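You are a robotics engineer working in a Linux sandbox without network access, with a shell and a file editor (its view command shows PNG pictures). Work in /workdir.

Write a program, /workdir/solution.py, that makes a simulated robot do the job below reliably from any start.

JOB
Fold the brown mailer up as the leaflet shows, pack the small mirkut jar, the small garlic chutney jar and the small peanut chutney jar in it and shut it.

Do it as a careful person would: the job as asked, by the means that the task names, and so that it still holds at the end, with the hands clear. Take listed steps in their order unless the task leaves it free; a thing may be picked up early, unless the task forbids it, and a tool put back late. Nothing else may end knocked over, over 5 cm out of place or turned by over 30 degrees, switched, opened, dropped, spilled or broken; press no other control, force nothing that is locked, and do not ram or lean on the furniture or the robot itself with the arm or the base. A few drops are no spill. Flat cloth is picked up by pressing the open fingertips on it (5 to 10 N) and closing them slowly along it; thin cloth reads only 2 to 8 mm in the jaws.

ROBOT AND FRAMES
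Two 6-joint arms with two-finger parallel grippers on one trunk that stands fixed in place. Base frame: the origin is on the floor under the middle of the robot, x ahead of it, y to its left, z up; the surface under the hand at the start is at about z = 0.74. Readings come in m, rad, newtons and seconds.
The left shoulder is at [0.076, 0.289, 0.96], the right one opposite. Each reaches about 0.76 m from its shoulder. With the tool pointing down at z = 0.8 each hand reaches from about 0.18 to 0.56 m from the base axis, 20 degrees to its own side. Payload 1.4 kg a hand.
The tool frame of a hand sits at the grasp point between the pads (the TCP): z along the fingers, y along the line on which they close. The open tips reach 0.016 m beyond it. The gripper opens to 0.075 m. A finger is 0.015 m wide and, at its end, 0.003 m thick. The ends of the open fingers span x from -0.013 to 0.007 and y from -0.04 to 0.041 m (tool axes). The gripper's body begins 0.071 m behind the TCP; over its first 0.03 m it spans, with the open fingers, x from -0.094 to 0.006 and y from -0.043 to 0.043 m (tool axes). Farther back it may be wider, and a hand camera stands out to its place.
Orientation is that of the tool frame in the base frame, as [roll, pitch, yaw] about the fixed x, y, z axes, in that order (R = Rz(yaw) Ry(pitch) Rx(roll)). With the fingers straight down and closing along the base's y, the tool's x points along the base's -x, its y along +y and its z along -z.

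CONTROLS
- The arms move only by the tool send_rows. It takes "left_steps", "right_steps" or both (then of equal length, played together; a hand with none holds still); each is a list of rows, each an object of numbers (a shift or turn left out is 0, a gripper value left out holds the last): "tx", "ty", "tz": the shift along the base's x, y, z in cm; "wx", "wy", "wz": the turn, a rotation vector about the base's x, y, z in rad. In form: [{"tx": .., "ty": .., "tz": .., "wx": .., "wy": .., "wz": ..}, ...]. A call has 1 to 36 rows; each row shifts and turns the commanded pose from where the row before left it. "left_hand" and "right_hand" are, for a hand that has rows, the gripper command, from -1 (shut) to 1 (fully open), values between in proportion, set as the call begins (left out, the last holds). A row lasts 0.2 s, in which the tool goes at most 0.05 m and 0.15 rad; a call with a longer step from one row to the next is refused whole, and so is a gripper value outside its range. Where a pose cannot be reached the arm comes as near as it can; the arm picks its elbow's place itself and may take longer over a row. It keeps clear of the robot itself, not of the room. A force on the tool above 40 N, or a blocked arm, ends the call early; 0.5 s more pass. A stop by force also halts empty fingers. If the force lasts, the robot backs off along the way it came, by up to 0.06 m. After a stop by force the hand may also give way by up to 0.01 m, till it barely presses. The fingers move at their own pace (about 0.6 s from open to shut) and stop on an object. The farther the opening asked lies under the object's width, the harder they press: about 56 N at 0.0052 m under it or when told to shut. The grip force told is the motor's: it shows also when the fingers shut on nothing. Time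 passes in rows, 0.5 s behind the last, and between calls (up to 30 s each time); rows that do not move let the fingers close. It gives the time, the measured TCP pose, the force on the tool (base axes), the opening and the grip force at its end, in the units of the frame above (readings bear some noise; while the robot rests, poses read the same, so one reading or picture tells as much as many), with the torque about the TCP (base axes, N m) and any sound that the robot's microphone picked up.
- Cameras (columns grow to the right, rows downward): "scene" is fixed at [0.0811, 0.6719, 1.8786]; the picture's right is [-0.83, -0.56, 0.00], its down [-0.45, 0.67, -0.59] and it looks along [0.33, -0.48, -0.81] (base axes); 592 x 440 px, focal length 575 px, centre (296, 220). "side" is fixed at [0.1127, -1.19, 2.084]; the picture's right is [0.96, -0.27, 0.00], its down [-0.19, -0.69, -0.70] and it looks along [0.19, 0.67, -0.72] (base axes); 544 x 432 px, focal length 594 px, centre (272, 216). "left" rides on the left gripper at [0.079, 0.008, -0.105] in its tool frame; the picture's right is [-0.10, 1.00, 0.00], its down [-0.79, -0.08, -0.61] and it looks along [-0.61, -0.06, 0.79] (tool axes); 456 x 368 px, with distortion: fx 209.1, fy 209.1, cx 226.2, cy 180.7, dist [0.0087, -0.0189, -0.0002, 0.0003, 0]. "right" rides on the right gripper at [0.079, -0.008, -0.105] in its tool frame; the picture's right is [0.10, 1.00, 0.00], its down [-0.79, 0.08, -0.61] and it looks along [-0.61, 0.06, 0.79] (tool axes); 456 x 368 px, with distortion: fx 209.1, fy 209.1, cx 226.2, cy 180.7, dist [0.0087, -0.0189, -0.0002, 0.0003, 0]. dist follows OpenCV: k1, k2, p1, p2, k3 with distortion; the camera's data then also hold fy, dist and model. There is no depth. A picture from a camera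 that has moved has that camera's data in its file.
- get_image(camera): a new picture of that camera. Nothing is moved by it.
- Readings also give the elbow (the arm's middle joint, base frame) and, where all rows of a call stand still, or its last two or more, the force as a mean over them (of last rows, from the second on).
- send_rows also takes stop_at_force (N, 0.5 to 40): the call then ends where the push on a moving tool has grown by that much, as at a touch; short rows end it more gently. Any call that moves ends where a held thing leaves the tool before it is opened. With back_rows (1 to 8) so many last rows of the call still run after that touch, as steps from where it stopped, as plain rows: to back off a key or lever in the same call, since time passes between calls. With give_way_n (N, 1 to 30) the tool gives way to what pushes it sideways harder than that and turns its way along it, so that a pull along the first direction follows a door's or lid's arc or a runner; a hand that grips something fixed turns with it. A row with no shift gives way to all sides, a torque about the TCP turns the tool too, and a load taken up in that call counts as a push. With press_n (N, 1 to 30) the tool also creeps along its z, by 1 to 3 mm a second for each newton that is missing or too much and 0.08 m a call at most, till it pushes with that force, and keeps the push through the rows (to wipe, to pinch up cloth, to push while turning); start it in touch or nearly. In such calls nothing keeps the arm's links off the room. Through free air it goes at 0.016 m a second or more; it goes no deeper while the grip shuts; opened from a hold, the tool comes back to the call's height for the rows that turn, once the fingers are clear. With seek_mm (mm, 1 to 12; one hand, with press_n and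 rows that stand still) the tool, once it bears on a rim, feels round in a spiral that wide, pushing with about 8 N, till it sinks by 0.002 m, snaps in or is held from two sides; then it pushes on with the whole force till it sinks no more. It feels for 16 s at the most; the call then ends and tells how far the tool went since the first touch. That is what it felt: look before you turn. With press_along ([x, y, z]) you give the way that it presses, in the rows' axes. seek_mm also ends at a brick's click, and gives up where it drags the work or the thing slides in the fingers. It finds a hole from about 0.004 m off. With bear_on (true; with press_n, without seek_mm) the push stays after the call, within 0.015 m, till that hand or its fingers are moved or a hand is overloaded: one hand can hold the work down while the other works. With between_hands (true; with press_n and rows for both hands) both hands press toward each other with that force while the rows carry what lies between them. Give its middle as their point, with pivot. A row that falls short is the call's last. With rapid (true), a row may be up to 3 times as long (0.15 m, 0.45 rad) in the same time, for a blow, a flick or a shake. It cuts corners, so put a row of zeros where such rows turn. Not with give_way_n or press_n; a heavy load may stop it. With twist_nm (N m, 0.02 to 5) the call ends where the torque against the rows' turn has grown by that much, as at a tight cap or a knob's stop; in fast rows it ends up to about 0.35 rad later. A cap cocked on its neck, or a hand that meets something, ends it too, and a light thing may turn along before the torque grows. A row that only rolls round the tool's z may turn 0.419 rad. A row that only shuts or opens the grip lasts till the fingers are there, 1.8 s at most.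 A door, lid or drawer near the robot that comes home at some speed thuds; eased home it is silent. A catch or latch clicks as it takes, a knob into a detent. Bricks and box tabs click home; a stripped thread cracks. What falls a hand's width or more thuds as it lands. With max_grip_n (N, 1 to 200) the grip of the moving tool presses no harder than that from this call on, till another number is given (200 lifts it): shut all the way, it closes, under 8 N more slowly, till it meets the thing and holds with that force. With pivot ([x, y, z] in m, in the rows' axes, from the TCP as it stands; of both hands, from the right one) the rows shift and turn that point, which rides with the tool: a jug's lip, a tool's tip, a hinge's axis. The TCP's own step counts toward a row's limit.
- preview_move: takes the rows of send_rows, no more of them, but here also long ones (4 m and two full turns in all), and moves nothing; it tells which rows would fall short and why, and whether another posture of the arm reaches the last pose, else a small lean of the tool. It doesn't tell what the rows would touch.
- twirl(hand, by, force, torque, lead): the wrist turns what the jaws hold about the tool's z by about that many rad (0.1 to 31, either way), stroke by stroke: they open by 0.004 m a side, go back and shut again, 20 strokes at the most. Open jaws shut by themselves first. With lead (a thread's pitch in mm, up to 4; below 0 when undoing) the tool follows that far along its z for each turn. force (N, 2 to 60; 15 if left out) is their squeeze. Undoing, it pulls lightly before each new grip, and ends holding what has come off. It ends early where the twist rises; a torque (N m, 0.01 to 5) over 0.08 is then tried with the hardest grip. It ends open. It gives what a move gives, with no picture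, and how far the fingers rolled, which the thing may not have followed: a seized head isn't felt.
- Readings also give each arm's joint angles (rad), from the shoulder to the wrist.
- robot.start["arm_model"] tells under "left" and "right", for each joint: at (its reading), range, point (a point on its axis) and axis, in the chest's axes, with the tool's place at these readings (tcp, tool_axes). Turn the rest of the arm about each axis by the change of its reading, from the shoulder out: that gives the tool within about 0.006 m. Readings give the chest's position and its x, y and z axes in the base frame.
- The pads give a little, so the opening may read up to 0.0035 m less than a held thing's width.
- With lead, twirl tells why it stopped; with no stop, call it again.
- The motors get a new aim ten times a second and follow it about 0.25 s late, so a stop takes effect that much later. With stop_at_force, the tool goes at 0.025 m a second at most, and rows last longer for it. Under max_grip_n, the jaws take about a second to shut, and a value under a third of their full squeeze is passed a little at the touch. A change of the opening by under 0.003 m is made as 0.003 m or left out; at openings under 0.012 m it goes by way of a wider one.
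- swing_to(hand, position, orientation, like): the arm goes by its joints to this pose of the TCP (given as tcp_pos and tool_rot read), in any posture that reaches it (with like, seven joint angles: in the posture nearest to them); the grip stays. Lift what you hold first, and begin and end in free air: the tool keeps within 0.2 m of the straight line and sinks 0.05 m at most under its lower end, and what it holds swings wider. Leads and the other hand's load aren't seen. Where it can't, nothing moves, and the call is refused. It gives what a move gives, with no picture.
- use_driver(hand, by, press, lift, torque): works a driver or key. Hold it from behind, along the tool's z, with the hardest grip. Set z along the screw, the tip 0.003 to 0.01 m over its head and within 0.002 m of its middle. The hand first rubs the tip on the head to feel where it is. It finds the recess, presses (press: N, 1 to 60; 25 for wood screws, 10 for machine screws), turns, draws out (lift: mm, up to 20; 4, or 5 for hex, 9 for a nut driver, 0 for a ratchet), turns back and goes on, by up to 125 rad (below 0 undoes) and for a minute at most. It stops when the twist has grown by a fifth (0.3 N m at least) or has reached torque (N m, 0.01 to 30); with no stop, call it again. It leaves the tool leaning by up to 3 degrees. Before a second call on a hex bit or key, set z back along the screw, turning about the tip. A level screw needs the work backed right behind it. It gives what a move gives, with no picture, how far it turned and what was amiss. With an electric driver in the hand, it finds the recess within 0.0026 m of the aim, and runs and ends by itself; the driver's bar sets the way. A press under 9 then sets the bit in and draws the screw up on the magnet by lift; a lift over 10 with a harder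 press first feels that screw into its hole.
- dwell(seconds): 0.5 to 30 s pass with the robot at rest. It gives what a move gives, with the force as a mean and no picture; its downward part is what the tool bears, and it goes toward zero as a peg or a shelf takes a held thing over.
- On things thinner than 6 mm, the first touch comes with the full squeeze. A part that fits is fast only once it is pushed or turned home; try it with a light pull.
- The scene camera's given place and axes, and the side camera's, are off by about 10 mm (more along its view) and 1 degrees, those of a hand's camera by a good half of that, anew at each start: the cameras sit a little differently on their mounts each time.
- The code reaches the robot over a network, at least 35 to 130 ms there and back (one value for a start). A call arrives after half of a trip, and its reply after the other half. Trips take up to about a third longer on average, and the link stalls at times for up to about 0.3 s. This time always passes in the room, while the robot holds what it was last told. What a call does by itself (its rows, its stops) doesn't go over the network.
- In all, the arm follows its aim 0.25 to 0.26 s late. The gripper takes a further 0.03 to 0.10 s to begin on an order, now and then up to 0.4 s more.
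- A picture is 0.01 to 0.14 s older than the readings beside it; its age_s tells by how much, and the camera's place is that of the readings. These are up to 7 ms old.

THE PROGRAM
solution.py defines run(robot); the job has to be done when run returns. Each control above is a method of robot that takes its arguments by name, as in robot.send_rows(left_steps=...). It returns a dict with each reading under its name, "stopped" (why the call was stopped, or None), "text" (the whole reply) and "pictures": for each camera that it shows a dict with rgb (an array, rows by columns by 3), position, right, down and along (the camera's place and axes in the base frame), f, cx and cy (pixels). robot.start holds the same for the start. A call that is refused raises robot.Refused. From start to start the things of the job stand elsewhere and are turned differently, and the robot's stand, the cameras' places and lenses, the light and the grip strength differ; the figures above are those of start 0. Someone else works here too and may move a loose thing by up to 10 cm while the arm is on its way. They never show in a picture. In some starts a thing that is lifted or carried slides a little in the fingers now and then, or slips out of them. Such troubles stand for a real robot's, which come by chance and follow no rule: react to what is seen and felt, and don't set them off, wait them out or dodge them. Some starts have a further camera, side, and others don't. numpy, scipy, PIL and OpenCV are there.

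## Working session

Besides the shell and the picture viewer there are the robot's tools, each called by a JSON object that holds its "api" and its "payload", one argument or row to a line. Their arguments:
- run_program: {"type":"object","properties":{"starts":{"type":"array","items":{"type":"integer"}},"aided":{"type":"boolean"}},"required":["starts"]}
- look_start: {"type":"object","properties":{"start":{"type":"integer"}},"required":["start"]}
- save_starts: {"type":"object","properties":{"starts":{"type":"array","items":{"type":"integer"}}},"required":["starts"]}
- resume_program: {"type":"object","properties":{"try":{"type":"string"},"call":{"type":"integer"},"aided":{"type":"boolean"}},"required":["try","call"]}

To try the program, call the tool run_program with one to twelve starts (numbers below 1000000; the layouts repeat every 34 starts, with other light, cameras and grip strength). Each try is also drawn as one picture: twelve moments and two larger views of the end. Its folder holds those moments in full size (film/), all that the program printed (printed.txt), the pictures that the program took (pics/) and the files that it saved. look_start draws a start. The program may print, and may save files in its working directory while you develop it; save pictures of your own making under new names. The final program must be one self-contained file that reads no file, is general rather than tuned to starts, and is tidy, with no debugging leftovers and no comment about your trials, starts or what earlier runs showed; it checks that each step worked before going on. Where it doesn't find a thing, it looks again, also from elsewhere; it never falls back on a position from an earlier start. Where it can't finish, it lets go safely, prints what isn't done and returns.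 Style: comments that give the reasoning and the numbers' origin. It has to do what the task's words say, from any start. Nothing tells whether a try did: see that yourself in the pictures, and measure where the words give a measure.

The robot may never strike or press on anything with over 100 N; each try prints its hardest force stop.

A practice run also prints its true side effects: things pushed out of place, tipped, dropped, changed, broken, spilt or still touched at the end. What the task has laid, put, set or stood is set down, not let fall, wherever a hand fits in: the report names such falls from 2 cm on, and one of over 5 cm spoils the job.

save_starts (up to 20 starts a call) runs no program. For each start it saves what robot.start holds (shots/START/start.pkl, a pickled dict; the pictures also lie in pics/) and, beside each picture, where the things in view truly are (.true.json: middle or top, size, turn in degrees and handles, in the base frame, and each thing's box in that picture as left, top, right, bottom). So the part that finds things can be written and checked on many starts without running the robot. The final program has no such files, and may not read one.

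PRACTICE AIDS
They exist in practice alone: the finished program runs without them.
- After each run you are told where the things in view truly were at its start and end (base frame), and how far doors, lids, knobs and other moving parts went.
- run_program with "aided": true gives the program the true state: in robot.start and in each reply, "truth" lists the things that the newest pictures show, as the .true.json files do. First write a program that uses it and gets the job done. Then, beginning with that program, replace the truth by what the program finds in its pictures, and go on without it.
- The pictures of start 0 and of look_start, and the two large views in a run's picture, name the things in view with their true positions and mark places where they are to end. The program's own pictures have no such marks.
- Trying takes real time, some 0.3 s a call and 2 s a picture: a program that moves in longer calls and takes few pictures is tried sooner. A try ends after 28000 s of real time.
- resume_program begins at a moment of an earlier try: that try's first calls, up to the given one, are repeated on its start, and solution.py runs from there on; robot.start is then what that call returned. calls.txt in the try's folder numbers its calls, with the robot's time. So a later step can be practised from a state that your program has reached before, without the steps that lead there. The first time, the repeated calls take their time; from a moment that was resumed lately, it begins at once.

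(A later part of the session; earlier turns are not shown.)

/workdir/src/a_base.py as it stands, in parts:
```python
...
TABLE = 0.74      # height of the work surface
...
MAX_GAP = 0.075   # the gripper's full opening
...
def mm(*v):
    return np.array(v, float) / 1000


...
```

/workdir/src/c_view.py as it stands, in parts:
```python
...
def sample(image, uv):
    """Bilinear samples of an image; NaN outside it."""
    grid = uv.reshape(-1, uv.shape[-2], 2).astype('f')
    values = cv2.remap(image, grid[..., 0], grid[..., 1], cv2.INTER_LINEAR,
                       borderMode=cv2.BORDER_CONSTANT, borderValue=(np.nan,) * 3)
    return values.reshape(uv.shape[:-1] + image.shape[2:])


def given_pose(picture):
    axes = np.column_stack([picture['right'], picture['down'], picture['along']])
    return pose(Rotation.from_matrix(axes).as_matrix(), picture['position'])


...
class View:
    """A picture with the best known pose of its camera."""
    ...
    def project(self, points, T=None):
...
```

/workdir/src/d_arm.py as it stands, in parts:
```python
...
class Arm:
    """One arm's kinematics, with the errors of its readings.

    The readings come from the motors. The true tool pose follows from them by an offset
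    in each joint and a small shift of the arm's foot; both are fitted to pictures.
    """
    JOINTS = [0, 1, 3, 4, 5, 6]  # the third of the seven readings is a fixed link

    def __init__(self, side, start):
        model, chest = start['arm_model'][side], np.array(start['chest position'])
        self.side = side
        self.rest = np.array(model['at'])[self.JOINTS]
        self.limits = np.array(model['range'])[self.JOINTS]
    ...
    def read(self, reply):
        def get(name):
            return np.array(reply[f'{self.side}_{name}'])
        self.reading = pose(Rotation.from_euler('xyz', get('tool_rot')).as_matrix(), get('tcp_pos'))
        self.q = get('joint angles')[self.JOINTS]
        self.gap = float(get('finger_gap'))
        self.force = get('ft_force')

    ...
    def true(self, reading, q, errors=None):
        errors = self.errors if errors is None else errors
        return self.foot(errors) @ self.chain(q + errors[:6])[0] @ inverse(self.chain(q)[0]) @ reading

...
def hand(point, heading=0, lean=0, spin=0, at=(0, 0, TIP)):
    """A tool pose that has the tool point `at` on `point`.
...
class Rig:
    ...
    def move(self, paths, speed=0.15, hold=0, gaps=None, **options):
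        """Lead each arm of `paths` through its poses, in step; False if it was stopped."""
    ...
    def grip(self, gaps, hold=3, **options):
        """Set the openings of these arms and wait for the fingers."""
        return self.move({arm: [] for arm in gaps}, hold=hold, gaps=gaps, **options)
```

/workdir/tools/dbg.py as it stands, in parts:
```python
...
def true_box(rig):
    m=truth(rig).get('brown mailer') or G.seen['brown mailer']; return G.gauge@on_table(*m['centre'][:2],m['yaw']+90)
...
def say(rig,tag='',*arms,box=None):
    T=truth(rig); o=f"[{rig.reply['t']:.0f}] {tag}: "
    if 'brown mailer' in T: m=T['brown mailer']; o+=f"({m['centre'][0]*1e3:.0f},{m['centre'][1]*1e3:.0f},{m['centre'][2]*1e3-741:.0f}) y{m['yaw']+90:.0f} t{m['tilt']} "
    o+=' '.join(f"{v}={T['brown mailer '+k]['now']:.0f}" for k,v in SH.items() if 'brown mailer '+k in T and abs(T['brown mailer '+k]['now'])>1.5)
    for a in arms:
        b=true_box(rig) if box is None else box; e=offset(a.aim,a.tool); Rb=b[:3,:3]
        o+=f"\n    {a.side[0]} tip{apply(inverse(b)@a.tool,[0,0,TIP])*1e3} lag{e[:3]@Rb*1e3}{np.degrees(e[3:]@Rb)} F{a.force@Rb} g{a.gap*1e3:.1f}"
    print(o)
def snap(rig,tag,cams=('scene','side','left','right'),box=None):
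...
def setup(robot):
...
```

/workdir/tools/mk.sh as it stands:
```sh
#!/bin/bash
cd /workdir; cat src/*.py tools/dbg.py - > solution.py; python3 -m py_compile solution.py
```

View /workdir/v/s.png

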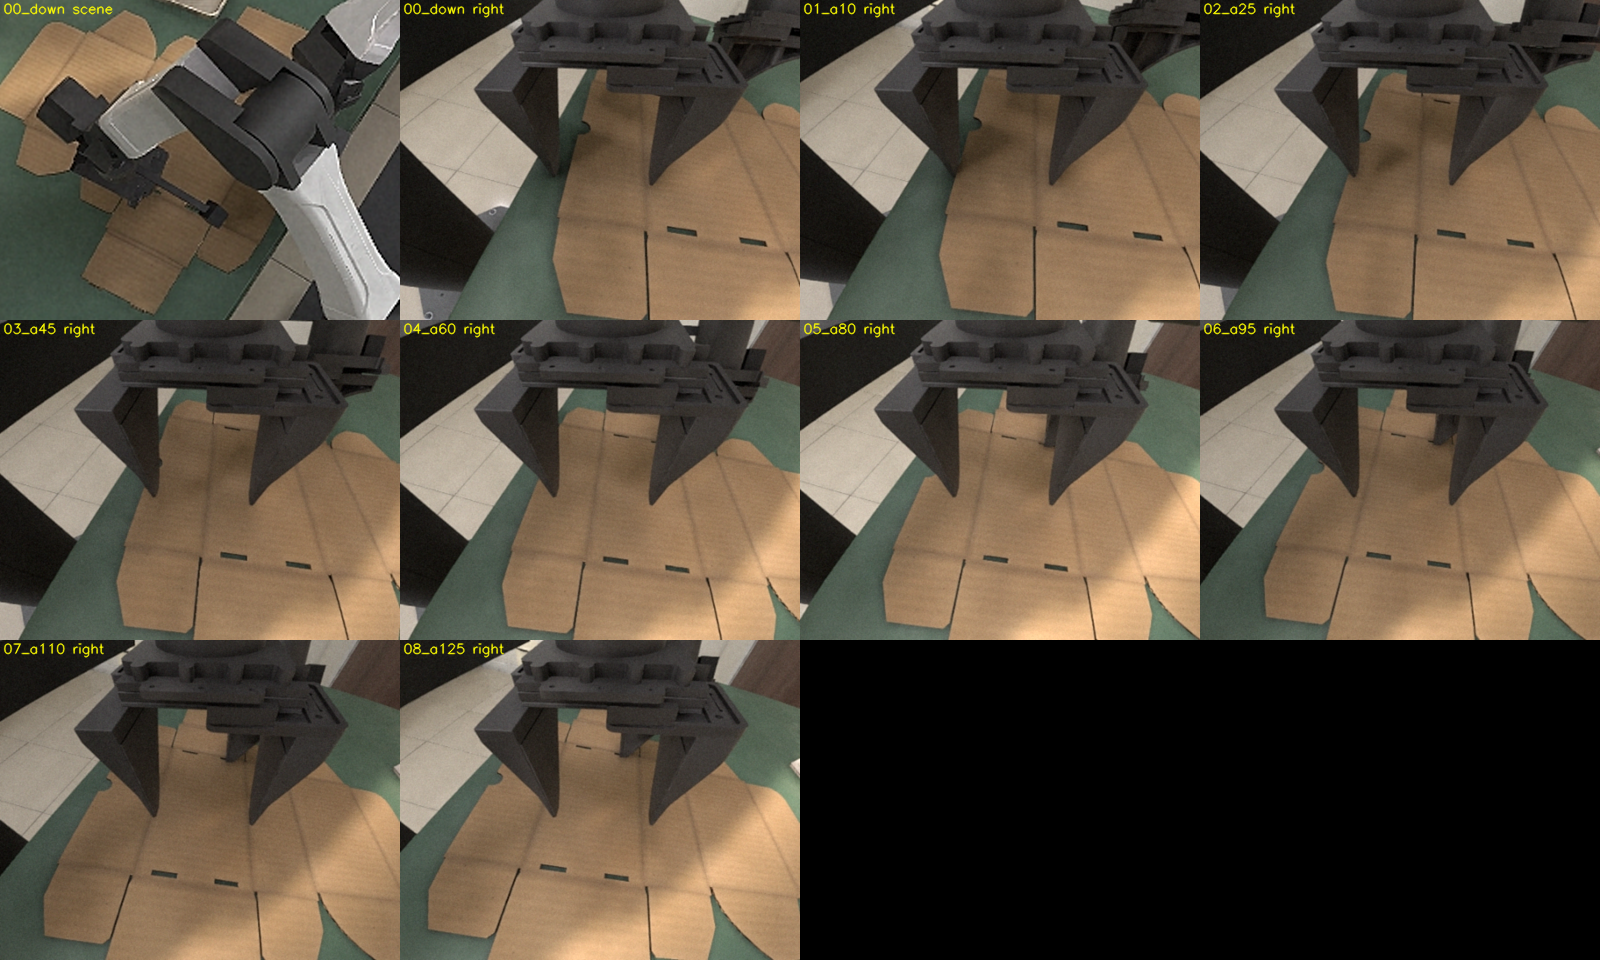

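View /workdir/start0/pics/000_scene.png

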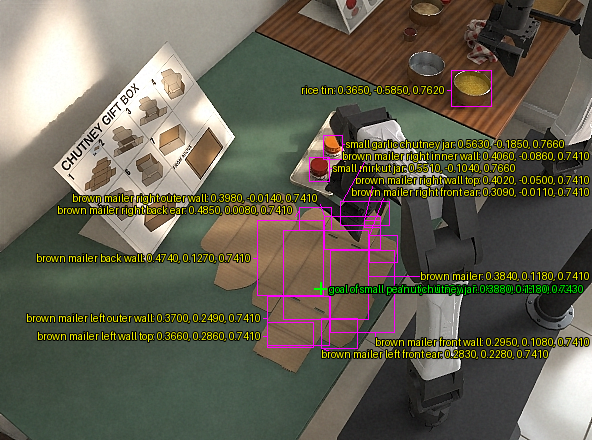

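```bash
cd /workdir && tools/mk.sh <<'E'
def run(robot):
    rig,box=setup(robot); L,R=rig.left,rig.right
    H=lambda p,*a,**k: box@hand(mm(*p),*a,**k)
    pad=mm(0,37.5,16)
    rig.move({L:H((30,85,40),-60,20,60),R:H((-135,-60,60),0,15,90,at=pad)},gaps={L:0,R:MAX_GAP})
    rig.move({L:H((30,85,-36),-60,20,60),R:H((-131,-60,-6),0,15,90,at=pad)},speed=.05,hold=1); say(rig,'down',L,R)
    def arc(a,r,lean=15,lift=0): return H((-56.5-r*np.cos(np.radians(a)),-60,lift+r*np.sin(np.radians(a))),0,lean,90,at=pad)
    rig.move({R:arc(0,40,lift=-5)},speed=.03,hold=1); say(rig,'push',R)
    for a in (10,25,45,60):
        rig.move({R:arc(a,42)},speed=.04,hold=1); say(rig,f'a{a}',R); snap(rig,f'a{a}',('right','left'))
    for a in (80,95,110,125):
        rig.move({R:arc(a,45)},speed=.04,hold=1); say(rig,f'a{a}',R); snap(rig,f'a{a}',('right','left'))
        rig.move({R:arc(30,75)},speed=.06,hold=1); say(rig,'  rel')
        rig.move({R:arc(a-25,45)},speed=.08)
    rig.move({R:arc(30,75)},speed=.06,hold=35); say(rig,'7s')
E
```

```text
(no output)
```

{"api": "run_program", "payload": {
  "starts": [0],
  "aided": true
}}

```text
start 0: the program ran to its end; ended at 45 s after 37 calls; force stops 0; side effects: gift box is still touched; picture: runs/013_start0/film.png
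truly, at the start (base frame, m): brown mailer middle [0.384, 0.118, 0.741], turned -84.0 degrees; small mirkut jar middle [0.551, -0.104, 0.766], turned -152.0 degrees; brown mailer inside top [0.388, 0.118, 0.743], turned -84.0 degrees; small garlic chutney jar middle [0.563, -0.185, 0.766], turned -152.0 degrees; small peanut chutney jar middle [0.575, -0.266, 0.766], turned -152.0 degrees; brown mailer front wall middle [0.295, 0.108, 0.741], turned to 0.0 degrees (shut 90.0, open 0.0); brown mailer right front ear middle [0.309, -0.011, 0.741], turned to -0.0 degrees (shut 90.0, open 0.0); brown mailer right outer wall middle [0.398, -0.014, 0.741], turned to -0.0 degrees (shut 90.0, open 0.0); brown mailer left front ear middle [0.283, 0.228, 0.741], turned to -0.0 degrees (shut 90.0, open 0.0); brown mailer right wall top middle [0.402, -0.05, 0.741], turned to 0.0 degrees (shut 90.0, open 0.0); brown mailer back wall middle [0.474, 0.127, 0.741], turned to -0.0 degrees (shut 90.0, open 0.0); brown mailer left outer wall middle [0.37, 0.249, 0.741], turned to -0.0 degrees (shut 90.0, open 0.0); brown mailer right back ear middle [0.485, 0.008, 0.741], turned to 0.0 degrees (shut 90.0, open 0.0); rice tin middle [0.365, -0.585, 0.762], turned -90.0 degrees; brown mailer right inner wall middle [0.406, -0.086, 0.741], turned to 0.0 degrees (shut 90.0, open 0.0); brown mailer left wall top middle [0.366, 0.286, 0.741], turned to 0.0 degrees (shut 90.0, open 0.0)
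truly, at the end (base frame, m): brown mailer middle [0.389, 0.115, 0.741], turned -82.0 degrees; small mirkut jar middle [0.551, -0.104, 0.766], turned -152.0 degrees; brown mailer inside top [0.393, 0.115, 0.743], turned -82.0 degrees; small garlic chutney jar middle [0.563, -0.185, 0.766], turned -152.0 degrees; small peanut chutney jar middle [0.575, -0.266, 0.766], turned -152.0 degrees; brown mailer left outer wall middle [0.37, 0.245, 0.742], turned to 0.0 degrees (shut 90.0, open 0.0); brown mailer left back ear middle [0.46, 0.247, 0.742], turned to 0.0 degrees (shut 90.0, open 0.0); brown mailer front wall middle [0.301, 0.102, 0.742], turned to 0.6 degrees (shut 90.0, open 0.0); brown mailer left wall top middle [0.365, 0.282, 0.742], turned to -0.0 degrees (shut 90.0, open 0.0); brown mailer right front ear middle [0.319, -0.017, 0.742], turned to 0.0 degrees (shut 90.0, open 0.0); brown mailer back wall middle [0.479, 0.128, 0.741], turned to 0.0 degrees (shut 90.0, open 0.0); brown mailer left inner wall middle [0.359, 0.318, 0.742], turned to -0.0 degrees (shut 90.0, open 0.0); brown mailer left front ear middle [0.284, 0.221, 0.742], turned to 0.0 degrees (shut 90.0, open 0.0); brown mailer right outer wall middle [0.409, -0.016, 0.742], turned to -0.0 degrees (shut 90.0, open 0.0); brown mailer left lid wing middle [0.55, 0.251, 0.742], turned to 0.0 degrees (shut 90.0, open 0.0); brown mailer right wall top middle [0.414, -0.052, 0.742], turned to 0.0 degrees (shut 90.0, open 0.0)
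truly, parts that move: brown mailer front wall turns from 90 (shut) to 0 (open) degrees: 0 at the start, 0 to 0.6 on the way, 0.6 at the end; brown mailer right front ear turns from 90 (shut) to 0 (open) degrees: -0 at the start, -0 to -0 on the way, 0 at the end; brown mailer right outer wall turns from 90 (shut) to 0 (open) degrees: -0 at the start, -0 to -0 on the way, -0 at the end; brown mailer left front ear turns from 90 (shut) to 0 (open) degrees: -0 at the start, -0 to -0 on the way, 0 at the end; brown mailer right wall top turns from 90 (shut) to 0 (open) degrees: 0 at the start, 0 to 0 on the way, 0 at the end; brown mailer back wall turns from 90 (shut) to 0 (open) degrees: -0 at the start, -0 to -0 on the way, 0 at the end; brown mailer left outer wall turns from 90 (shut) to 0 (open) degrees: -0 at the start, -0 to -0 on the way, 0 at the end; brown mailer right back ear turns from 90 (shut) to 0 (open) degrees: 0 at the start, 0 to 0 on the way, 0 at the end
[7] down: (384,118,0) y6 t0 
    l tip[31.8 84.2  3.8] lag[ -2.    0.3 -39.7][ 2.2 -0.9 -0.6] F[-9.1  7.8 27.2] g0.0
    r tip[-94.4 -58.3  10.1] lag[-0.4 -1.6 -6.4][-0.4  0.1  0.2] F[-0.1  1.2  4.4] g75.0
[9] push: (386,117,0) y7 t0 
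    r tip[-82.9 -59.    7.3] lag[18.7  1.2 -2.8][ 0.1 -3.9 -0.3] F[-3.8 -2.4  2.5] g75.0
[10] a10: (388,116,0) y8 t0 
    r tip[-83.9 -58.1   8.9] lag[15.6  2.7  7.9][ 0.6 -3.4 -0.2] F[-1.5  0.3 -0.8] g75.0
[11] a25: (389,116,0) y9 t0 
    r tip[-73.9 -56.1  22.9] lag[7.5 2.  4.4][ 0.1 -1.4 -0.1] F[-0.5 -0.9 -1.6] g75.0
[13] a45: (389,115,0) y9 t0 
    r tip[-61.8 -52.7  34.5] lag[ 4.1 -0.8  4.9][-0.4 -0.9 -0.1] F[ 0.4 -0.5 -0.1] g75.0
[14] a60: (389,115,0) y8 t0 
    r tip[-51.4 -54.4  43.7] lag[ 3.4 -0.3  2.3][-0.5 -0.6 -0. ] F[-2.2 -4.2 -0.3] g75.0
[16] a80: (389,115,0) y8 t0 
    r tip[-36.5 -54.3  56.1] lag[ 1.8 -0.7 -2.1][-0.9 -0.  -0. ] F[-2.  -1.3 -0.2] g75.0
[18]   rel: (389,115,0) y8 t0 
[20] a95: (389,115,0) y8 t0 
    r tip[-23.1 -55.8  56.8] lag[ 0.2  0.2 -2.2][-0.3  0.4  0.1] F[-2.8 -3.1  0.6] g75.0
[22]   rel: (389,115,0) y8 t0 
[25] a110: (389,115,0) y8 t0 
    r tip[-11.7 -55.4  54.3] lag[ 0.3 -0.6 -2.3][-0.3  0.4  0.1] F[-6.5 -6.9 -0.3] g75.0
[28]   rel: (389,115,0) y8 t0 
[31] a125: (389,115,0) y8 t0 
    r tip[ -2.4 -57.6  50.4] lag[ 1.4  1.2 -3.8][-0.4  0.4  0.1] F[-2.3 -2.6 -0.1] g75.0
[33]   rel: (389,115,0) y8 t0 
[45] 7s: (389,115,0) y8 t0
```

```bash
cd /workdir && tools/mk.sh <<'E'
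def run(robot):
    rig,box=setup(robot); L,R=rig.left,rig.right
    H=lambda p,*a,**k: box@hand(mm(*p),*a,**k)
    pad=mm(0,37.5,16); inner=mm(0,-37.5,16)
    rig.move({L:H((-60,200,70),-90,35,0),R:H((-132,-40,40),0,10,90,at=pad)},gaps={L:MAX_GAP,R:MAX_GAP})
    rig.move({R:H((-131,-40,-4),0,10,90,at=pad)},speed=.05,hold=1); say(rig,'down',R)
    rig.move({R:H((-119,-40,-4),0,10,90,at=pad)},speed=.03,hold=1); say(rig,'touch',R)
    rig.move({R:H((-121,-40,-4),0,2,90,at=pad)},speed=.03)
    rig.move({R:H((-46,-40,-30),0,0,90,at=inner)},speed=.05,hold=1); say(rig,'press',R); snap(rig,'press',('right','left'))
    rig.grip({R:0},hold=5,max_grip_n=12); say(rig,'pinch',R); snap(rig,'pinch',('right','left'))
    for lean in (-6,-12,-20,-30):
        g=R.gap
        rig.move({R:H((-48,-40,-30),0,lean,90,at=mm(0,-g*500,16))},speed=.03,hold=2); say(rig,f'lean{lean}',R); snap(rig,f'l{lean}',('right','left'))
    rig.grip({R:MAX_GAP},hold=5); say(rig,'open',R)
    rig.move({R:H((-48,-40,100),0,0,90)},speed=.08,hold=2); say(rig,'up',R)
E
```

```text
(no output)
```

{"api": "run_program", "payload": {
  "starts": [0],
  "aided": true
}}

```text
start 0: the program ran to its end; ended at 27 s after 24 calls; force stops 1, the hardest at 49 N; side effects: gift box front is still touched; picture: runs/014_start0/film.png
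truly, at the start (base frame, m): brown mailer middle [0.384, 0.118, 0.741], turned -84.0 degrees; small mirkut jar middle [0.551, -0.104, 0.766], turned -152.0 degrees; brown mailer inside top [0.388, 0.118, 0.743], turned -84.0 degrees; small garlic chutney jar middle [0.563, -0.185, 0.766], turned -152.0 degrees; small peanut chutney jar middle [0.575, -0.266, 0.766], turned -152.0 degrees; brown mailer front wall middle [0.295, 0.108, 0.741], turned to 0.0 degrees (shut 90.0, open 0.0); brown mailer right front ear middle [0.309, -0.011, 0.741], turned to -0.0 degrees (shut 90.0, open 0.0); brown mailer right outer wall middle [0.398, -0.014, 0.741], turned to -0.0 degrees (shut 90.0, open 0.0); brown mailer left front ear middle [0.283, 0.228, 0.741], turned to -0.0 degrees (shut 90.0, open 0.0); brown mailer right wall top middle [0.402, -0.05, 0.741], turned to 0.0 degrees (shut 90.0, open 0.0); brown mailer back wall middle [0.474, 0.127, 0.741], turned to -0.0 degrees (shut 90.0, open 0.0); brown mailer left outer wall middle [0.37, 0.249, 0.741], turned to -0.0 degrees (shut 90.0, open 0.0); brown mailer right back ear middle [0.485, 0.008, 0.741], turned to 0.0 degrees (shut 90.0, open 0.0); rice tin middle [0.365, -0.585, 0.762], turned -90.0 degrees; brown mailer right inner wall middle [0.406, -0.086, 0.741], turned to 0.0 degrees (shut 90.0, open 0.0); brown mailer left wall top middle [0.366, 0.286, 0.741], turned to 0.0 degrees (shut 90.0, open 0.0)
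truly, at the end (base frame, m): brown mailer middle [0.42, 0.145, 0.742], turned -87.0 degrees; small mirkut jar middle [0.551, -0.104, 0.766], turned -152.0 degrees; brown mailer inside top [0.424, 0.145, 0.743], turned -87.0 degrees; small garlic chutney jar middle [0.563, -0.185, 0.766], turned -152.0 degrees; small peanut chutney jar middle [0.575, -0.266, 0.766], turned -152.0 degrees; brown mailer front wall middle [0.331, 0.14, 0.742], turned to 0.1 degrees (shut 90.0, open 0.0); brown mailer right front ear middle [0.338, 0.02, 0.742], turned to 0.1 degrees (shut 90.0, open 0.0); brown mailer left front ear middle [0.326, 0.26, 0.742], turned to 0.1 degrees (shut 90.0, open 0.0); brown mailer right outer wall middle [0.427, 0.013, 0.742], turned to 0.2 degrees (shut 90.0, open 0.0); brown mailer left wall top middle [0.412, 0.313, 0.742], turned to 0.0 degrees (shut 90.0, open 0.0); brown mailer left inner wall middle [0.41, 0.35, 0.742], turned to 0.0 degrees (shut 90.0, open 0.0); brown mailer left outer wall middle [0.414, 0.277, 0.742], turned to 0.0 degrees (shut 90.0, open 0.0); brown mailer right wall top middle [0.429, -0.024, 0.742], turned to 0.0 degrees (shut 90.0, open 0.0); brown mailer right inner wall middle [0.431, -0.06, 0.742], turned to 0.0 degrees (shut 90.0, open 0.0); brown mailer back wall middle [0.51, 0.149, 0.742], turned to -0.0 degrees (shut 90.0, open 0.0); brown mailer right back ear middle [0.515, 0.029, 0.742], turned to 0.0 degrees (shut 90.0, open 0.0)
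truly, parts that move: brown mailer front wall turns from 90 (shut) to 0 (open) degrees: 0 at the start, 0 to 0.1 on the way, 0.1 at the end; brown mailer right front ear turns from 90 (shut) to 0 (open) degrees: -0 at the start, -0 to 0.1 on the way, 0.1 at the end; brown mailer right outer wall turns from 90 (shut) to 0 (open) degrees: -0 at the start, -0 to 0.2 on the way, 0.2 at the end; brown mailer left front ear turns from 90 (shut) to 0 (open) degrees: -0 at the start, -0 to 0.1 on the way, 0.1 at the end; brown mailer right wall top turns from 90 (shut) to 0 (open) degrees: 0 at the start, 0 to 0 on the way, 0 at the end; brown mailer back wall turns from 90 (shut) to 0 (open) degrees: -0 at the start, -0 to -0 on the way, -0 at the end; brown mailer left outer wall turns from 90 (shut) to 0 (open) degrees: -0 at the start, -0 to 0.1 on the way, 0 at the end; brown mailer right back ear turns from 90 (shut) to 0 (open) degrees: 0 at the start, 0 to 0 on the way, 0 at the end
[6] down: (384,118,0) y6 t0 
    r tip[-93.3 -39.5   6.5] lag[-0.8 -0.4 -4. ][-0.4 -0.   0.1] F[-1.   0.1  3.3] g75.0
[8] touch: (384,118,0) y6 t0 
    r tip[-90.1 -40.4   5.8] lag[ 7.7  0.3 -3.4][ 0.3 -1.2 -0.2] F[-2.2 -2.3  2.2] g75.0
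[10] press: (385,118,1) y6 t0 
    r tip[-87.1 -38.8   0.3] lag[  2.8  -1.3 -30.3][0.6 1.  0.1] F[-4.6 -2.8 11.3] g74.7
[17] pinch: (389,119,1) y6 t0 
    r tip[-92.7 -38.3   0.6] lag[  4.2  -2.4 -30.6][0.6 0.4 0.2] F[-4.7 -2.2 12.1] g57.6
[18] lean-6: (388,119,1) y6 t0 
    r tip[-84.2 -37.4   3.3] lag[  3.6  -3.2 -30.3][0.2 0.2 0.5] F[-0.2  2.7  9.9] g40.5
[20] lean-12: (386,119,1) y6 t0 
    r tip[-70.9 -36.7   2.5] lag[  1.1  -3.9 -28.3][-0.5  0.4  0.3] F[-8.6 -9.3 10.4] g11.7
   MISS 15 mm
[22] lean-20: (384,119,1) y6 t0 
    r tip[-62.4 -35.4   1.2] lag[ 10.4  -3.4 -34.3][-0.5 -1.2  1. ] F[-6.3 -4.3 10.1] g0.0
   MISS 41 mm
[24] lean-30: (397,134,1) y7 t0 
    r tip[-58.9 -32.7   1.9] lag[ -6.6 -21.8 -44.7][-4.5  1.7  2.4] F[-5.3 -4.3 15.1] g0.0
[26] open: (422,146,1) y3 t0 
    r tip[-83.5 -34.6  14.6] lag[ -3.7 -34.2 -57.2][-7.3  1.1  3.3] F[-2.8 -0.2 16.1] g73.8
   extra {'stops so far': '1, the hardest at 49 N', 'stopped in row 4 (right hand)': 'the force on the tool passed its limit at 49 N (the readings are from after the stop); the commanded pose is now the measured one'}
   STOP stopped in row 4 (right hand): the force on the tool passed its limit at 49 N (the readings are from after the stop); the commanded pose is now the measured one
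   MISS 322 mm
[27] up: (420,145,1) y3 t0 
    r tip[-94.  -42.   22.1] lag[0. 0. 0.][0. 0. 0.] F[-7.6 -8.9  2.1] g75.0
```

```bash
cd /workdir
tools/mk.sh <<'E'
def run(robot):
    rig,box=setup(robot); L,R=rig.left,rig.right
    H=lambda p,*a,**k: box@hand(mm(*p),*a,**k)
    pad=mm(0,-37.5,16)
    def at(y,z,lean=8): return H((0,y,z),90,lean,-90,at=pad)
    rig.move({L:H((0,20,40),-90,25,90),R:at(-247,40)},gaps={L:0,R:MAX_GAP})
    rig.move({L:H((0,20,-36),-90,25,90),R:at(-247,-10)},speed=.05,hold=1); say(rig,'down',L,R)
    def arc(a,r,lean=8): return at(-98-r*np.cos(np.radians(a)),r*np.sin(np.radians(a)),lean)
    rig.move({R:at(-212,-10)},speed=.03,hold=1); say(rig,'push',R)
    for a in (8,16,30,45,60):
        rig.move({R:arc(a,112)},speed=.03,hold=1); say(rig,f'a{a}',R); snap(rig,f'a{a}',('right','side'))
    rig.move({R:arc(40,170)},speed=.06,hold=1); say(rig,'  rel'); snap(rig,'rel',('right','side'))
    rig.move({R:[]},hold=35); say(rig,'7s')
E
```

```text
(no output)
```

{"api": "run_program", "payload": {
  "starts": [0],
  "aided": true
}}

```text
start 0: the program ran to its end; ended at 28 s after 22 calls; force stops 0; side effects: gift box is still touched; picture: runs/015_start0/film.png
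truly, at the start (base frame, m): brown mailer middle [0.384, 0.118, 0.741], turned -84.0 degrees; small mirkut jar middle [0.551, -0.104, 0.766], turned -152.0 degrees; brown mailer inside top [0.388, 0.118, 0.743], turned -84.0 degrees; small garlic chutney jar middle [0.563, -0.185, 0.766], turned -152.0 degrees; small peanut chutney jar middle [0.575, -0.266, 0.766], turned -152.0 degrees; brown mailer front wall middle [0.295, 0.108, 0.741], turned to 0.0 degrees (shut 90.0, open 0.0); brown mailer right front ear middle [0.309, -0.011, 0.741], turned to -0.0 degrees (shut 90.0, open 0.0); brown mailer right outer wall middle [0.398, -0.014, 0.741], turned to -0.0 degrees (shut 90.0, open 0.0); brown mailer left front ear middle [0.283, 0.228, 0.741], turned to -0.0 degrees (shut 90.0, open 0.0); brown mailer right wall top middle [0.402, -0.05, 0.741], turned to 0.0 degrees (shut 90.0, open 0.0); brown mailer back wall middle [0.474, 0.127, 0.741], turned to -0.0 degrees (shut 90.0, open 0.0); brown mailer left outer wall middle [0.37, 0.249, 0.741], turned to -0.0 degrees (shut 90.0, open 0.0); brown mailer right back ear middle [0.485, 0.008, 0.741], turned to 0.0 degrees (shut 90.0, open 0.0); rice tin middle [0.365, -0.585, 0.762], turned -90.0 degrees; brown mailer right inner wall middle [0.406, -0.086, 0.741], turned to 0.0 degrees (shut 90.0, open 0.0); brown mailer left wall top middle [0.366, 0.286, 0.741], turned to 0.0 degrees (shut 90.0, open 0.0)
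truly, at the end (base frame, m): brown mailer middle [0.386, 0.114, 0.741], turned -84.0 degrees; small mirkut jar middle [0.551, -0.104, 0.766], turned -152.0 degrees; brown mailer inside top [0.39, 0.114, 0.743], turned -84.0 degrees; small garlic chutney jar middle [0.563, -0.185, 0.766], turned -152.0 degrees; small peanut chutney jar middle [0.575, -0.266, 0.766], turned -152.0 degrees; brown mailer back wall middle [0.475, 0.124, 0.741], turned to 0.0 degrees (shut 90.0, open 0.0); brown mailer front wall middle [0.297, 0.104, 0.742], turned to 0.0 degrees (shut 90.0, open 0.0); brown mailer left outer wall middle [0.372, 0.245, 0.742], turned to 0.0 degrees (shut 90.0, open 0.0); brown mailer right inner wall middle [0.408, -0.09, 0.743], turned to -1.4 degrees (shut 90.0, open 0.0); brown mailer left back ear middle [0.461, 0.243, 0.742], turned to 0.0 degrees (shut 90.0, open 0.0); brown mailer right wall top middle [0.404, -0.054, 0.742], turned to 0.9 degrees (shut 90.0, open 0.0); brown mailer left front ear middle [0.285, 0.224, 0.742], turned to 0.0 degrees (shut 90.0, open 0.0); brown mailer right outer wall middle [0.4, -0.017, 0.742], turned to 0.8 degrees (shut 90.0, open 0.0); brown mailer left wall top middle [0.368, 0.282, 0.742], turned to -0.0 degrees (shut 90.0, open 0.0); brown mailer right front ear middle [0.31, -0.015, 0.742], turned to 0.0 degrees (shut 90.0, open 0.0); brown mailer right back ear middle [0.487, 0.004, 0.742], turned to 0.0 degrees (shut 90.0, open 0.0)
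truly, parts that move: brown mailer front wall turns from 90 (shut) to 0 (open) degrees: 0 at the start, 0 to 0 on the way, 0 at the end; brown mailer right front ear turns from 90 (shut) to 0 (open) degrees: -0 at the start, -0 to -0 on the way, 0 at the end; brown mailer right outer wall turns from 90 (shut) to 0 (open) degrees: -0 at the start, -0 to 9 on the way, 0.8 at the end; brown mailer left front ear turns from 90 (shut) to 0 (open) degrees: -0 at the start, -0 to -0 on the way, 0 at the end; brown mailer right wall top turns from 90 (shut) to 0 (open) degrees: 0 at the start, 0 to 14.7 on the way, 0.9 at the end; brown mailer back wall turns from 90 (shut) to 0 (open) degrees: -0 at the start, -0 to -0 on the way, 0 at the end; brown mailer left outer wall turns from 90 (shut) to 0 (open) degrees: -0 at the start, -0 to -0 on the way, 0 at the end; brown mailer right back ear turns from 90 (shut) to 0 (open) degrees: 0 at the start, 0 to 0 on the way, 0 at the end
[6] down: (386,115,0) y6 t0 
    l tip[ 2.2 18.4  3.4] lag[ -4.1   3.7 -38.8][ 4.5 -1.4 -1. ] F[-5.1  8.2 20.9] g0.0
    r tip[   0.8 -207.2    5.4] lag[ -2.4   0.5 -10.2][0.2 0.4 0. ] F[0.3 0.2 5.9] g75.0
[8] push: (386,114,0) y6 t0 
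    r tip[   0.7 -195.9    1.9] lag[-2.2 23.9 -6.8][5.  0.2 0.4] F[-0.9 -3.6  4.6] g75.0
[10] a8: (386,114,0) y6 t0 rO=3 rT=2
    r tip[   0.7 -195.2   13.6] lag[-2.2 26.2  7.1][5.  0.2 0.3] F[ 1.  -4.5 -1. ] g75.0
[12] a16: (386,114,0) y6 t0 rO=5 rT=7 rI=6
    r tip[   0.7 -192.3   29.1] lag[-2.2 26.5  6.8][5.  0.2 0.2] F[ 1.9 -4.9 -0.6] g75.0
[14] a30: (386,114,0) y6 t0 rO=9 rT=15 rI=14
    r tip[   0.7 -181.1   56.1] lag[-2.2 26.   5. ][4.9 0.2 0.2] F[ 0.7 -4.1  0.1] g75.0
[16] a45: (386,114,0) y6 t0 
    r tip[   0.9 -139.5   84.4] lag[-2.3  3.4 -0. ][0.8 0.5 0.1] F[-2.9 -0.9  0. ] g75.0
[18] a60: (386,114,0) y6 t0 
    r tip[  -0.3 -115.4  103.9] lag[-1.1  2.5 -1.7][ 0.6  0.6 -0. ] F[-3.6 -2.3  0.2] g75.0
[20]   rel: (386,114,0) y6 t0 
[28] 7s: (386,114,0) y6 t0
```

```bash
cd /workdir && tools/mk.sh <<'E'
def run(robot):
    rig,box=setup(robot); L,R=rig.left,rig.right
    H=lambda p,*a,**k: box@hand(mm(*p),*a,**k)
    pad=mm(0,-37.5,16)
    def at(y,z,lean=8): return H((0,y,z),90,lean,-90,at=pad)
    rig.move({L:H((0,20,40),-90,25,90),R:at(-247,40)},gaps={L:0,R:MAX_GAP})
    rig.move({L:H((0,20,-36),-90,25,90),R:at(-247,-10)},speed=.05,hold=1)
    rig.move({R:at(-212,-10)},speed=.03,hold=1)
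    for y,z,l in ((-210,15,8),(-205,38,14),(-195,45,25),(-180,40,30),(-165,40,30),(-150,45,30),(-130,55,25),(-110,60,20),(-90,60,15),(-70,55,15)):
        rig.move({R:at(y,z,l)},speed=.03,hold=1); say(rig,f'{y},{z}',R); snap(rig,f'{y}_{z}',('right','left'))
    rig.move({R:at(-200,60,30)},speed=.06,hold=1); say(rig,'  rel'); snap(rig,'rel',('right','left'))
    rig.move({R:at(-260,60,30)},speed=.06,hold=1); say(rig,'  rel'); snap(rig,'rel',('right','left'))
    rig.move({R:[]},hold=35); say(rig,'7s')
E
```

```text
(no output)
```

{"api": "run_program", "payload": {
  "starts": [0],
  "aided": true
}}

```text
start 0: the program ran to its end; ended at 39 s after 40 calls; force stops 0; side effects: gift box is still touched; picture: runs/016_start0/film.png
truly, at the start (base frame, m): brown mailer middle [0.384, 0.118, 0.741], turned -84.0 degrees; small mirkut jar middle [0.551, -0.104, 0.766], turned -152.0 degrees; brown mailer inside top [0.388, 0.118, 0.743], turned -84.0 degrees; small garlic chutney jar middle [0.563, -0.185, 0.766], turned -152.0 degrees; small peanut chutney jar middle [0.575, -0.266, 0.766], turned -152.0 degrees; brown mailer front wall middle [0.295, 0.108, 0.741], turned to 0.0 degrees (shut 90.0, open 0.0); brown mailer right front ear middle [0.309, -0.011, 0.741], turned to -0.0 degrees (shut 90.0, open 0.0); brown mailer right outer wall middle [0.398, -0.014, 0.741], turned to -0.0 degrees (shut 90.0, open 0.0); brown mailer left front ear middle [0.283, 0.228, 0.741], turned to -0.0 degrees (shut 90.0, open 0.0); brown mailer right wall top middle [0.402, -0.05, 0.741], turned to 0.0 degrees (shut 90.0, open 0.0); brown mailer back wall middle [0.474, 0.127, 0.741], turned to -0.0 degrees (shut 90.0, open 0.0); brown mailer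 left outer wall middle [0.37, 0.249, 0.741], turned to -0.0 degrees (shut 90.0, open 0.0); brown mailer right back ear middle [0.485, 0.008, 0.741], turned to 0.0 degrees (shut 90.0, open 0.0); rice tin middle [0.365, -0.585, 0.762], turned -90.0 degrees; brown mailer right inner wall middle [0.406, -0.086, 0.741], turned to 0.0 degrees (shut 90.0, open 0.0); brown mailer left wall top middle [0.366, 0.286, 0.741], turned to 0.0 degrees (shut 90.0, open 0.0)
truly, at the end (base frame, m): brown mailer middle [0.387, 0.112, 0.741], turned -84.0 degrees; small mirkut jar middle [0.551, -0.104, 0.766], turned -152.0 degrees; brown mailer inside top [0.391, 0.113, 0.743], turned -84.0 degrees; small garlic chutney jar middle [0.563, -0.185, 0.766], turned -152.0 degrees; small peanut chutney jar middle [0.575, -0.266, 0.766], turned -152.0 degrees; brown mailer right inner wall middle [0.407, -0.078, 0.768], turned to 49.9 degrees (shut 90.0, open 0.0); brown mailer back wall middle [0.476, 0.122, 0.741], turned to 0.0 degrees (shut 90.0, open 0.0); brown mailer front wall middle [0.297, 0.103, 0.742], turned to 0.0 degrees (shut 90.0, open 0.0); brown mailer left outer wall middle [0.373, 0.244, 0.742], turned to 0.0 degrees (shut 90.0, open 0.0); brown mailer right wall top middle [0.405, -0.056, 0.742], turned to 3.2 degrees (shut 90.0, open 0.0); brown mailer left back ear middle [0.462, 0.241, 0.742], turned to 0.0 degrees (shut 90.0, open 0.0); brown mailer left front ear middle [0.286, 0.222, 0.742], turned to 0.0 degrees (shut 90.0, open 0.0); brown mailer right outer wall middle [0.401, -0.019, 0.741], turned to -0.0 degrees (shut 90.0, open 0.0); brown mailer left wall top middle [0.369, 0.28, 0.742], turned to -0.0 degrees (shut 90.0, open 0.0); brown mailer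 right front ear middle [0.311, -0.016, 0.742], turned to 0.0 degrees (shut 90.0, open 0.0); brown mailer right back ear middle [0.488, 0.002, 0.742], turned to 0.0 degrees (shut 90.0, open 0.0)
truly, parts that move: brown mailer front wall turns from 90 (shut) to 0 (open) degrees: 0 at the start, 0 to 0 on the way, 0 at the end; brown mailer right front ear turns from 90 (shut) to 0 (open) degrees: -0 at the start, -0 to -0 on the way, 0 at the end; brown mailer right outer wall turns from 90 (shut) to 0 (open) degrees: -0 at the start, -0 to 4.7 on the way, -0 at the end; brown mailer left front ear turns from 90 (shut) to 0 (open) degrees: -0 at the start, -0 to -0 on the way, 0 at the end; brown mailer right wall top turns from 90 (shut) to 0 (open) degrees: 0 at the start, 0 to 17.8 on the way, 3.2 at the end; brown mailer back wall turns from 90 (shut) to 0 (open) degrees: -0 at the start, -0 to -0 on the way, 0 at the end; brown mailer left outer wall turns from 90 (shut) to 0 (open) degrees: -0 at the start, -0 to -0 on the way, 0 at the end; brown mailer right back ear turns from 90 (shut) to 0 (open) degrees: 0 at the start, 0 to 0 on the way, 0 at the end
[10] -210,15: (387,113,0) y6 t0 rO=3 rT=2
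    r tip[  -0.3 -195.7   12.8] lag[-2.1 26.7  7.3][5.1 0.2 0.1] F[ 1.2 -5.  -0.9] g75.0
[12] -205,38: (387,113,0) y6 t0 rO=5 rT=10 rI=9
    r tip[   0.4 -190.7   40. ] lag[-2.7 25.7  6.8][6.  0.3 0.5] F[ 5.5 -2.6  0.2] g75.0
[14] -195,45: (387,113,0) y6 t0 rT=18 rI=17
    r tip[   0.5 -185.7   52.7] lag[-2.8 28.3  7.5][6.5 0.4 1. ] F[-1.6 -6.4  2.3] g75.0
[15] -180,40: (387,113,0) y6 t0 rT=16 rI=17
    r tip[   0.5 -186.6   50.5] lag[-2.6 41.9  7.1][9.7 0.3 1.6] F[-0.2 -9.4  4.1] g75.0
[17] -165,40: (387,113,0) y6 t0 rT=15 rI=18
    r tip[   0.8 -185.1   49.8] lag[-3.  55.1  7.6][10.8  0.2  2.4] F[ -7.5 -16.5   6.3] g75.0
[18] -150,45: (387,113,0) y6 t0 rT=10 rI=39
    r tip[   1.6 -172.7   62. ] lag[-3.8 57.4  0.4][12.  -0.1  2.7] F[ -1.  -13.5  10.3] g75.0
[20] -130,55: (387,113,0) y6 t0 rT=13 rI=114
    r tip[ -1.1 -96.5  71.5] lag[-1.2  5.5 -0.8][0.9 0.6 0.2] F[-2.8 -3.2  0.7] g75.0
[22] -110,60: (387,113,0) y6 t0 rT=4 rI=59
    r tip[ -2.  -69.5  74.5] lag[-0.4  0.1 -1.7][-0.3  0.2  0.1] F[-5.2 -3.   0.1] g75.0
[24] -90,60: (387,113,0) y6 t0 rT=4 rI=59
    r tip[ -1.8 -48.1  70.6] lag[-0.6 -0.3 -0.9][-0.3  0.2 -0.1] F[-5.1 -4.9  0. ] g75.0
[25] -70,55: (387,113,0) y6 t0 rT=4 rI=59
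    r tip[ -2.2 -27.5  67. ] lag[-0.2 -0.9 -2.2][-0.4  0.2 -0.1] F[-2.9 -2.5  0. ] g75.0
[29]   rel: (387,113,0) y6 t0 rT=4 rI=58
[31]   rel: (387,112,0) y6 t0 rT=3 rI=50
[39] 7s: (387,112,0) y6 t0 rT=3 rI=50
```

```bash
cd /workdir
tools/mk.sh <<'E'
def run(robot):
    rig,box=setup(robot); L,R=rig.left,rig.right
    H=lambda p,*a,**k: box@hand(mm(*p),*a,**k)
    pad=mm(0,-37.5,16)
    def at(y,z,lean=8): return H((0,y,z),90,lean,-90,at=pad)
    rig.move({L:H((0,40,40),-90,25,90),R:at(-247,40)},gaps={L:0,R:MAX_GAP})
    rig.move({L:H((0,40,-36),-90,25,90),R:at(-247,-10)},speed=.05,hold=1)
    rig.move({R:at(-212,-10)},speed=.03,hold=1)
    for y,z,l in ((-210,15,8),(-205,38,14),(-195,45,25),(-180,42,30),(-165,42,30),(-150,45,30)):
        rig.move({R:at(y,z,l)},speed=.03)
    rig.move({R:at(-165,45,30)},speed=.03,hold=1); say(rig,'broke')
    rig.move({R:at(-260,30,20)},speed=.08,hold=1); say(rig,'rel')
    box=true_box(rig)
    def arc(a,r,lean=15): return at(-171-r*np.cos(np.radians(a))-2*np.sin(np.radians(a)),2+r*np.sin(np.radians(a)),lean)
    rig.move({R:at(-255,3,20)},speed=.08)
    rig.move({R:arc(10,50)},speed=.08)
    for a,h in ((60,1),(90,1),(90,35),(120,1),(120,1),(120,35),(145,1),(165,1),(180,1),(190,1),(190,35)):
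        rig.move({R:[arc(b,48,15 if b<140 else 25) for b in np.linspace(a*.45-10,a,5)]},speed=.12,hold=h); say(rig,f'{a} h{h}')
        rig.move({R:[arc(b,48) for b in np.linspace(a,a*.45-15,4)]},speed=.15,hold=1); say(rig,'      rel')
    rig.move({R:[]},hold=35); say(rig,'7s')
E
```

```text
(no output)
```

{"api": "run_program", "payload": {
  "starts": [0],
  "aided": true
}}

```text
start 0: the program ran to its end; ended at 93 s after 39 calls; force stops 0; side effects: gift box is still touched; picture: runs/017_start0/film.png
truly, at the start (base frame, m): brown mailer middle [0.384, 0.118, 0.741], turned -84.0 degrees; small mirkut jar middle [0.551, -0.104, 0.766], turned -152.0 degrees; brown mailer inside top [0.388, 0.118, 0.743], turned -84.0 degrees; small garlic chutney jar middle [0.563, -0.185, 0.766], turned -152.0 degrees; small peanut chutney jar middle [0.575, -0.266, 0.766], turned -152.0 degrees; brown mailer front wall middle [0.295, 0.108, 0.741], turned to 0.0 degrees (shut 90.0, open 0.0); brown mailer right front ear middle [0.309, -0.011, 0.741], turned to -0.0 degrees (shut 90.0, open 0.0); brown mailer right outer wall middle [0.398, -0.014, 0.741], turned to -0.0 degrees (shut 90.0, open 0.0); brown mailer left front ear middle [0.283, 0.228, 0.741], turned to -0.0 degrees (shut 90.0, open 0.0); brown mailer right wall top middle [0.402, -0.05, 0.741], turned to 0.0 degrees (shut 90.0, open 0.0); brown mailer back wall middle [0.474, 0.127, 0.741], turned to -0.0 degrees (shut 90.0, open 0.0); brown mailer left outer wall middle [0.37, 0.249, 0.741], turned to -0.0 degrees (shut 90.0, open 0.0); brown mailer right back ear middle [0.485, 0.008, 0.741], turned to 0.0 degrees (shut 90.0, open 0.0); rice tin middle [0.365, -0.585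, 0.762], turned -90.0 degrees; brown mailer right inner wall middle [0.406, -0.086, 0.741], turned to 0.0 degrees (shut 90.0, open 0.0); brown mailer left wall top middle [0.366, 0.286, 0.741], turned to 0.0 degrees (shut 90.0, open 0.0)
truly, at the end (base frame, m): brown mailer middle [0.387, 0.112, 0.741], turned -84.0 degrees; small mirkut jar middle [0.551, -0.104, 0.766], turned -152.0 degrees; brown mailer inside top [0.391, 0.112, 0.743], turned -84.0 degrees; small garlic chutney jar middle [0.563, -0.185, 0.766], turned -152.0 degrees; small peanut chutney jar middle [0.575, -0.266, 0.766], turned -152.0 degrees; brown mailer right inner wall middle [0.405, -0.051, 0.775], turned to 92.2 degrees (shut 90.0, open 0.0); brown mailer right wall top middle [0.405, -0.056, 0.742], turned to 12.4 degrees (shut 90.0, open 0.0); brown mailer right outer wall middle [0.401, -0.019, 0.741], turned to -0.0 degrees (shut 90.0, open 0.0); brown mailer left outer wall middle [0.373, 0.243, 0.742], turned to 0.0 degrees (shut 90.0, open 0.0); brown mailer back wall middle [0.477, 0.121, 0.742], turned to 0.0 degrees (shut 90.0, open 0.0); brown mailer front wall middle [0.298, 0.102, 0.742], turned to 0.0 degrees (shut 90.0, open 0.0); brown mailer right front ear middle [0.312, -0.017, 0.742], turned to 0.0 degrees (shut 90.0, open 0.0); brown mailer left back ear middle [0.462, 0.241, 0.742], turned to 0.0 degrees (shut 90.0, open 0.0); brown mailer left front ear middle [0.286, 0.222, 0.742], turned to 0.0 degrees (shut 90.0, open 0.0); brown mailer right back ear middle [0.488, 0.002, 0.742], turned to 0.0 degrees (shut 90.0, open 0.0); brown mailer left wall top middle [0.369, 0.28, 0.742], turned to -0.0 degrees (shut 90.0, open 0.0)
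truly, parts that move: brown mailer front wall turns from 90 (shut) to 0 (open) degrees: 0 at the start, 0 to 0 on the way, 0 at the end; brown mailer right front ear turns from 90 (shut) to 0 (open) degrees: -0 at the start, -0 to -0 on the way, 0 at the end; brown mailer right outer wall turns from 90 (shut) to 0 (open) degrees: -0 at the start, -0 to 5.4 on the way, -0 at the end; brown mailer left front ear turns from 90 (shut) to 0 (open) degrees: -0 at the start, -0 to -0 on the way, 0 at the end; brown mailer right wall top turns from 90 (shut) to 0 (open) degrees: 0 at the start, 0 to 26 on the way, 12.4 at the end; brown mailer back wall turns from 90 (shut) to 0 (open) degrees: -0 at the start, -0 to -0 on the way, 0 at the end; brown mailer left outer wall turns from 90 (shut) to 0 (open) degrees: -0 at the start, -0 to -0 on the way, 0 at the end; brown mailer right back ear turns from 90 (shut) to 0 (open) degrees: 0 at the start, 0 to 0 on the way, 0 at the end
[18] broke: (386,113,0) y6 t0 rO=2 rT=12 rI=84
[20] rel: (386,113,0) y6 t0 rT=5 rI=42
[24] 60 h1: (386,113,0) y6 t0 rO=2 rT=6 rI=50
[25]       rel: (387,113,0) y6 t0 rT=5 rI=42
[27] 90 h1: (387,113,0) y6 t0 rO=5 rT=9 rI=65
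[28]       rel: (387,113,0) y6 t0 rT=5 rI=42
[38] 90 h35: (387,113,0) y6 t0 rO=4 rT=9 rI=67
[39]       rel: (387,113,0) y6 t0 rT=5 rI=42
[41] 120 h1: (387,113,0) y6 t0 rO=2 rT=14 rI=92
[43]       rel: (387,113,0) y6 t0 rT=5 rI=46
[44] 120 h1: (387,113,0) y6 t0 rT=13 rI=96
[46]       rel: (387,113,0) y6 t0 rT=5 rI=49
[55] 120 h35: (387,113,0) y6 t0 rT=12 rI=98
[57]       rel: (387,113,0) y6 t0 rT=5 rI=56
[59] 145 h1: (387,113,0) y6 t0 rT=13 rI=130
[61]       rel: (387,113,0) y6 t0 rT=5 rI=66
[63] 165 h1: (387,113,0) y6 t0 rT=12 rI=154
[64]       rel: (387,112,0) y6 t0 rT=5 rI=80
[66] 180 h1: (387,112,0) y6 t0 rT=22 rI=154
[69]       rel: (387,112,0) y6 t0 rT=8 rI=85
[71] 190 h1: (387,112,0) y6 t0 rT=26 rI=154
[73]       rel: (387,112,0) y6 t0 rT=10 rI=88
[83] 190 h35: (387,112,0) y6 t0 rT=26 rI=154
[85]       rel: (387,112,0) y6 t0 rT=12 rI=92
[93] 7s: (387,112,0) y6 t0 rT=12 rI=92
```

```bash
cd /workdir
cat > tools/lib.py <<'E'
import glob,pickle,json,sys
exec(''.join(open(f).read() for f in sorted(glob.glob('/workdir/src/*.py'))))
np.set_printoptions(precision=3,suppress=True,linewidth=200)
def shot(n):
    s=pickle.load(open(f'/workdir/shots/{n}/start.pkl','rb')); T={}
    for f in glob.glob(f'/workdir/shots/{n}/pics/*.true.json')+glob.glob(f'/workdir/shots/{n}/*.true.json'):
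        j=json.load(open(f)); j=j if isinstance(j,list) else j.get('things',j)
        for t in j: T[t['name']]=t
    return s,T
E
cat > /tmp/a.py <<'E'
exec(open('/workdir/tools/lib.py').read())
tiles=[]
c=0.005
for n in range(34):
    s,T=shot(n)
    xs=np.arange(1.0,0.0,-c); ys=np.arange(0.75,-0.6,-c)
    g=np.stack(np.broadcast_arrays(xs[:,None],ys[None],TABLE),-1)
    ims=[];ws=[]
    for cam in('scene','side'):
        v=View(s['pictures'][cam],given_pose(s['pictures'][cam])); uv=v.project(g)
        ims.append(np.nan_to_num(sample(v.rgb,uv))); ws.append(np.abs(np.nan_to_num(sample(v.warmth,uv),nan=0))+1e-3*(ims[-1].sum(-1)>0))
    im=np.where((ws[0]*1.5>ws[1])[...,None],ims[0],ims[1]).astype('u1')[...,::-1].copy()
    P=lambda x,y:(int((0.75-y)/c),int((1-x)/c))
    for y in(.3,-.3): cv2.circle(im,P(.06,y),int(.49/c),(0,255,255),1)
    cv2.circle(im,P(.06,-.3),int(.63/c),(255,255,0),1)
    for k,t in T.items():
        if k.startswith('small'): cv2.circle(im,P(*t['centre'][:2]),4,(0,0,255),1)
    cv2.putText(im,str(n),(3,15),0,.5,(255,255,255),1); tiles.append(im)
tiles+= [tiles[0]*0]*2
cv2.imwrite('/workdir/v/s.png',np.vstack([np.hstack(tiles[i:i+6]) for i in range(0,36,6)]))
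E
python3 /tmp/a.py
```

```text
(no output)
```

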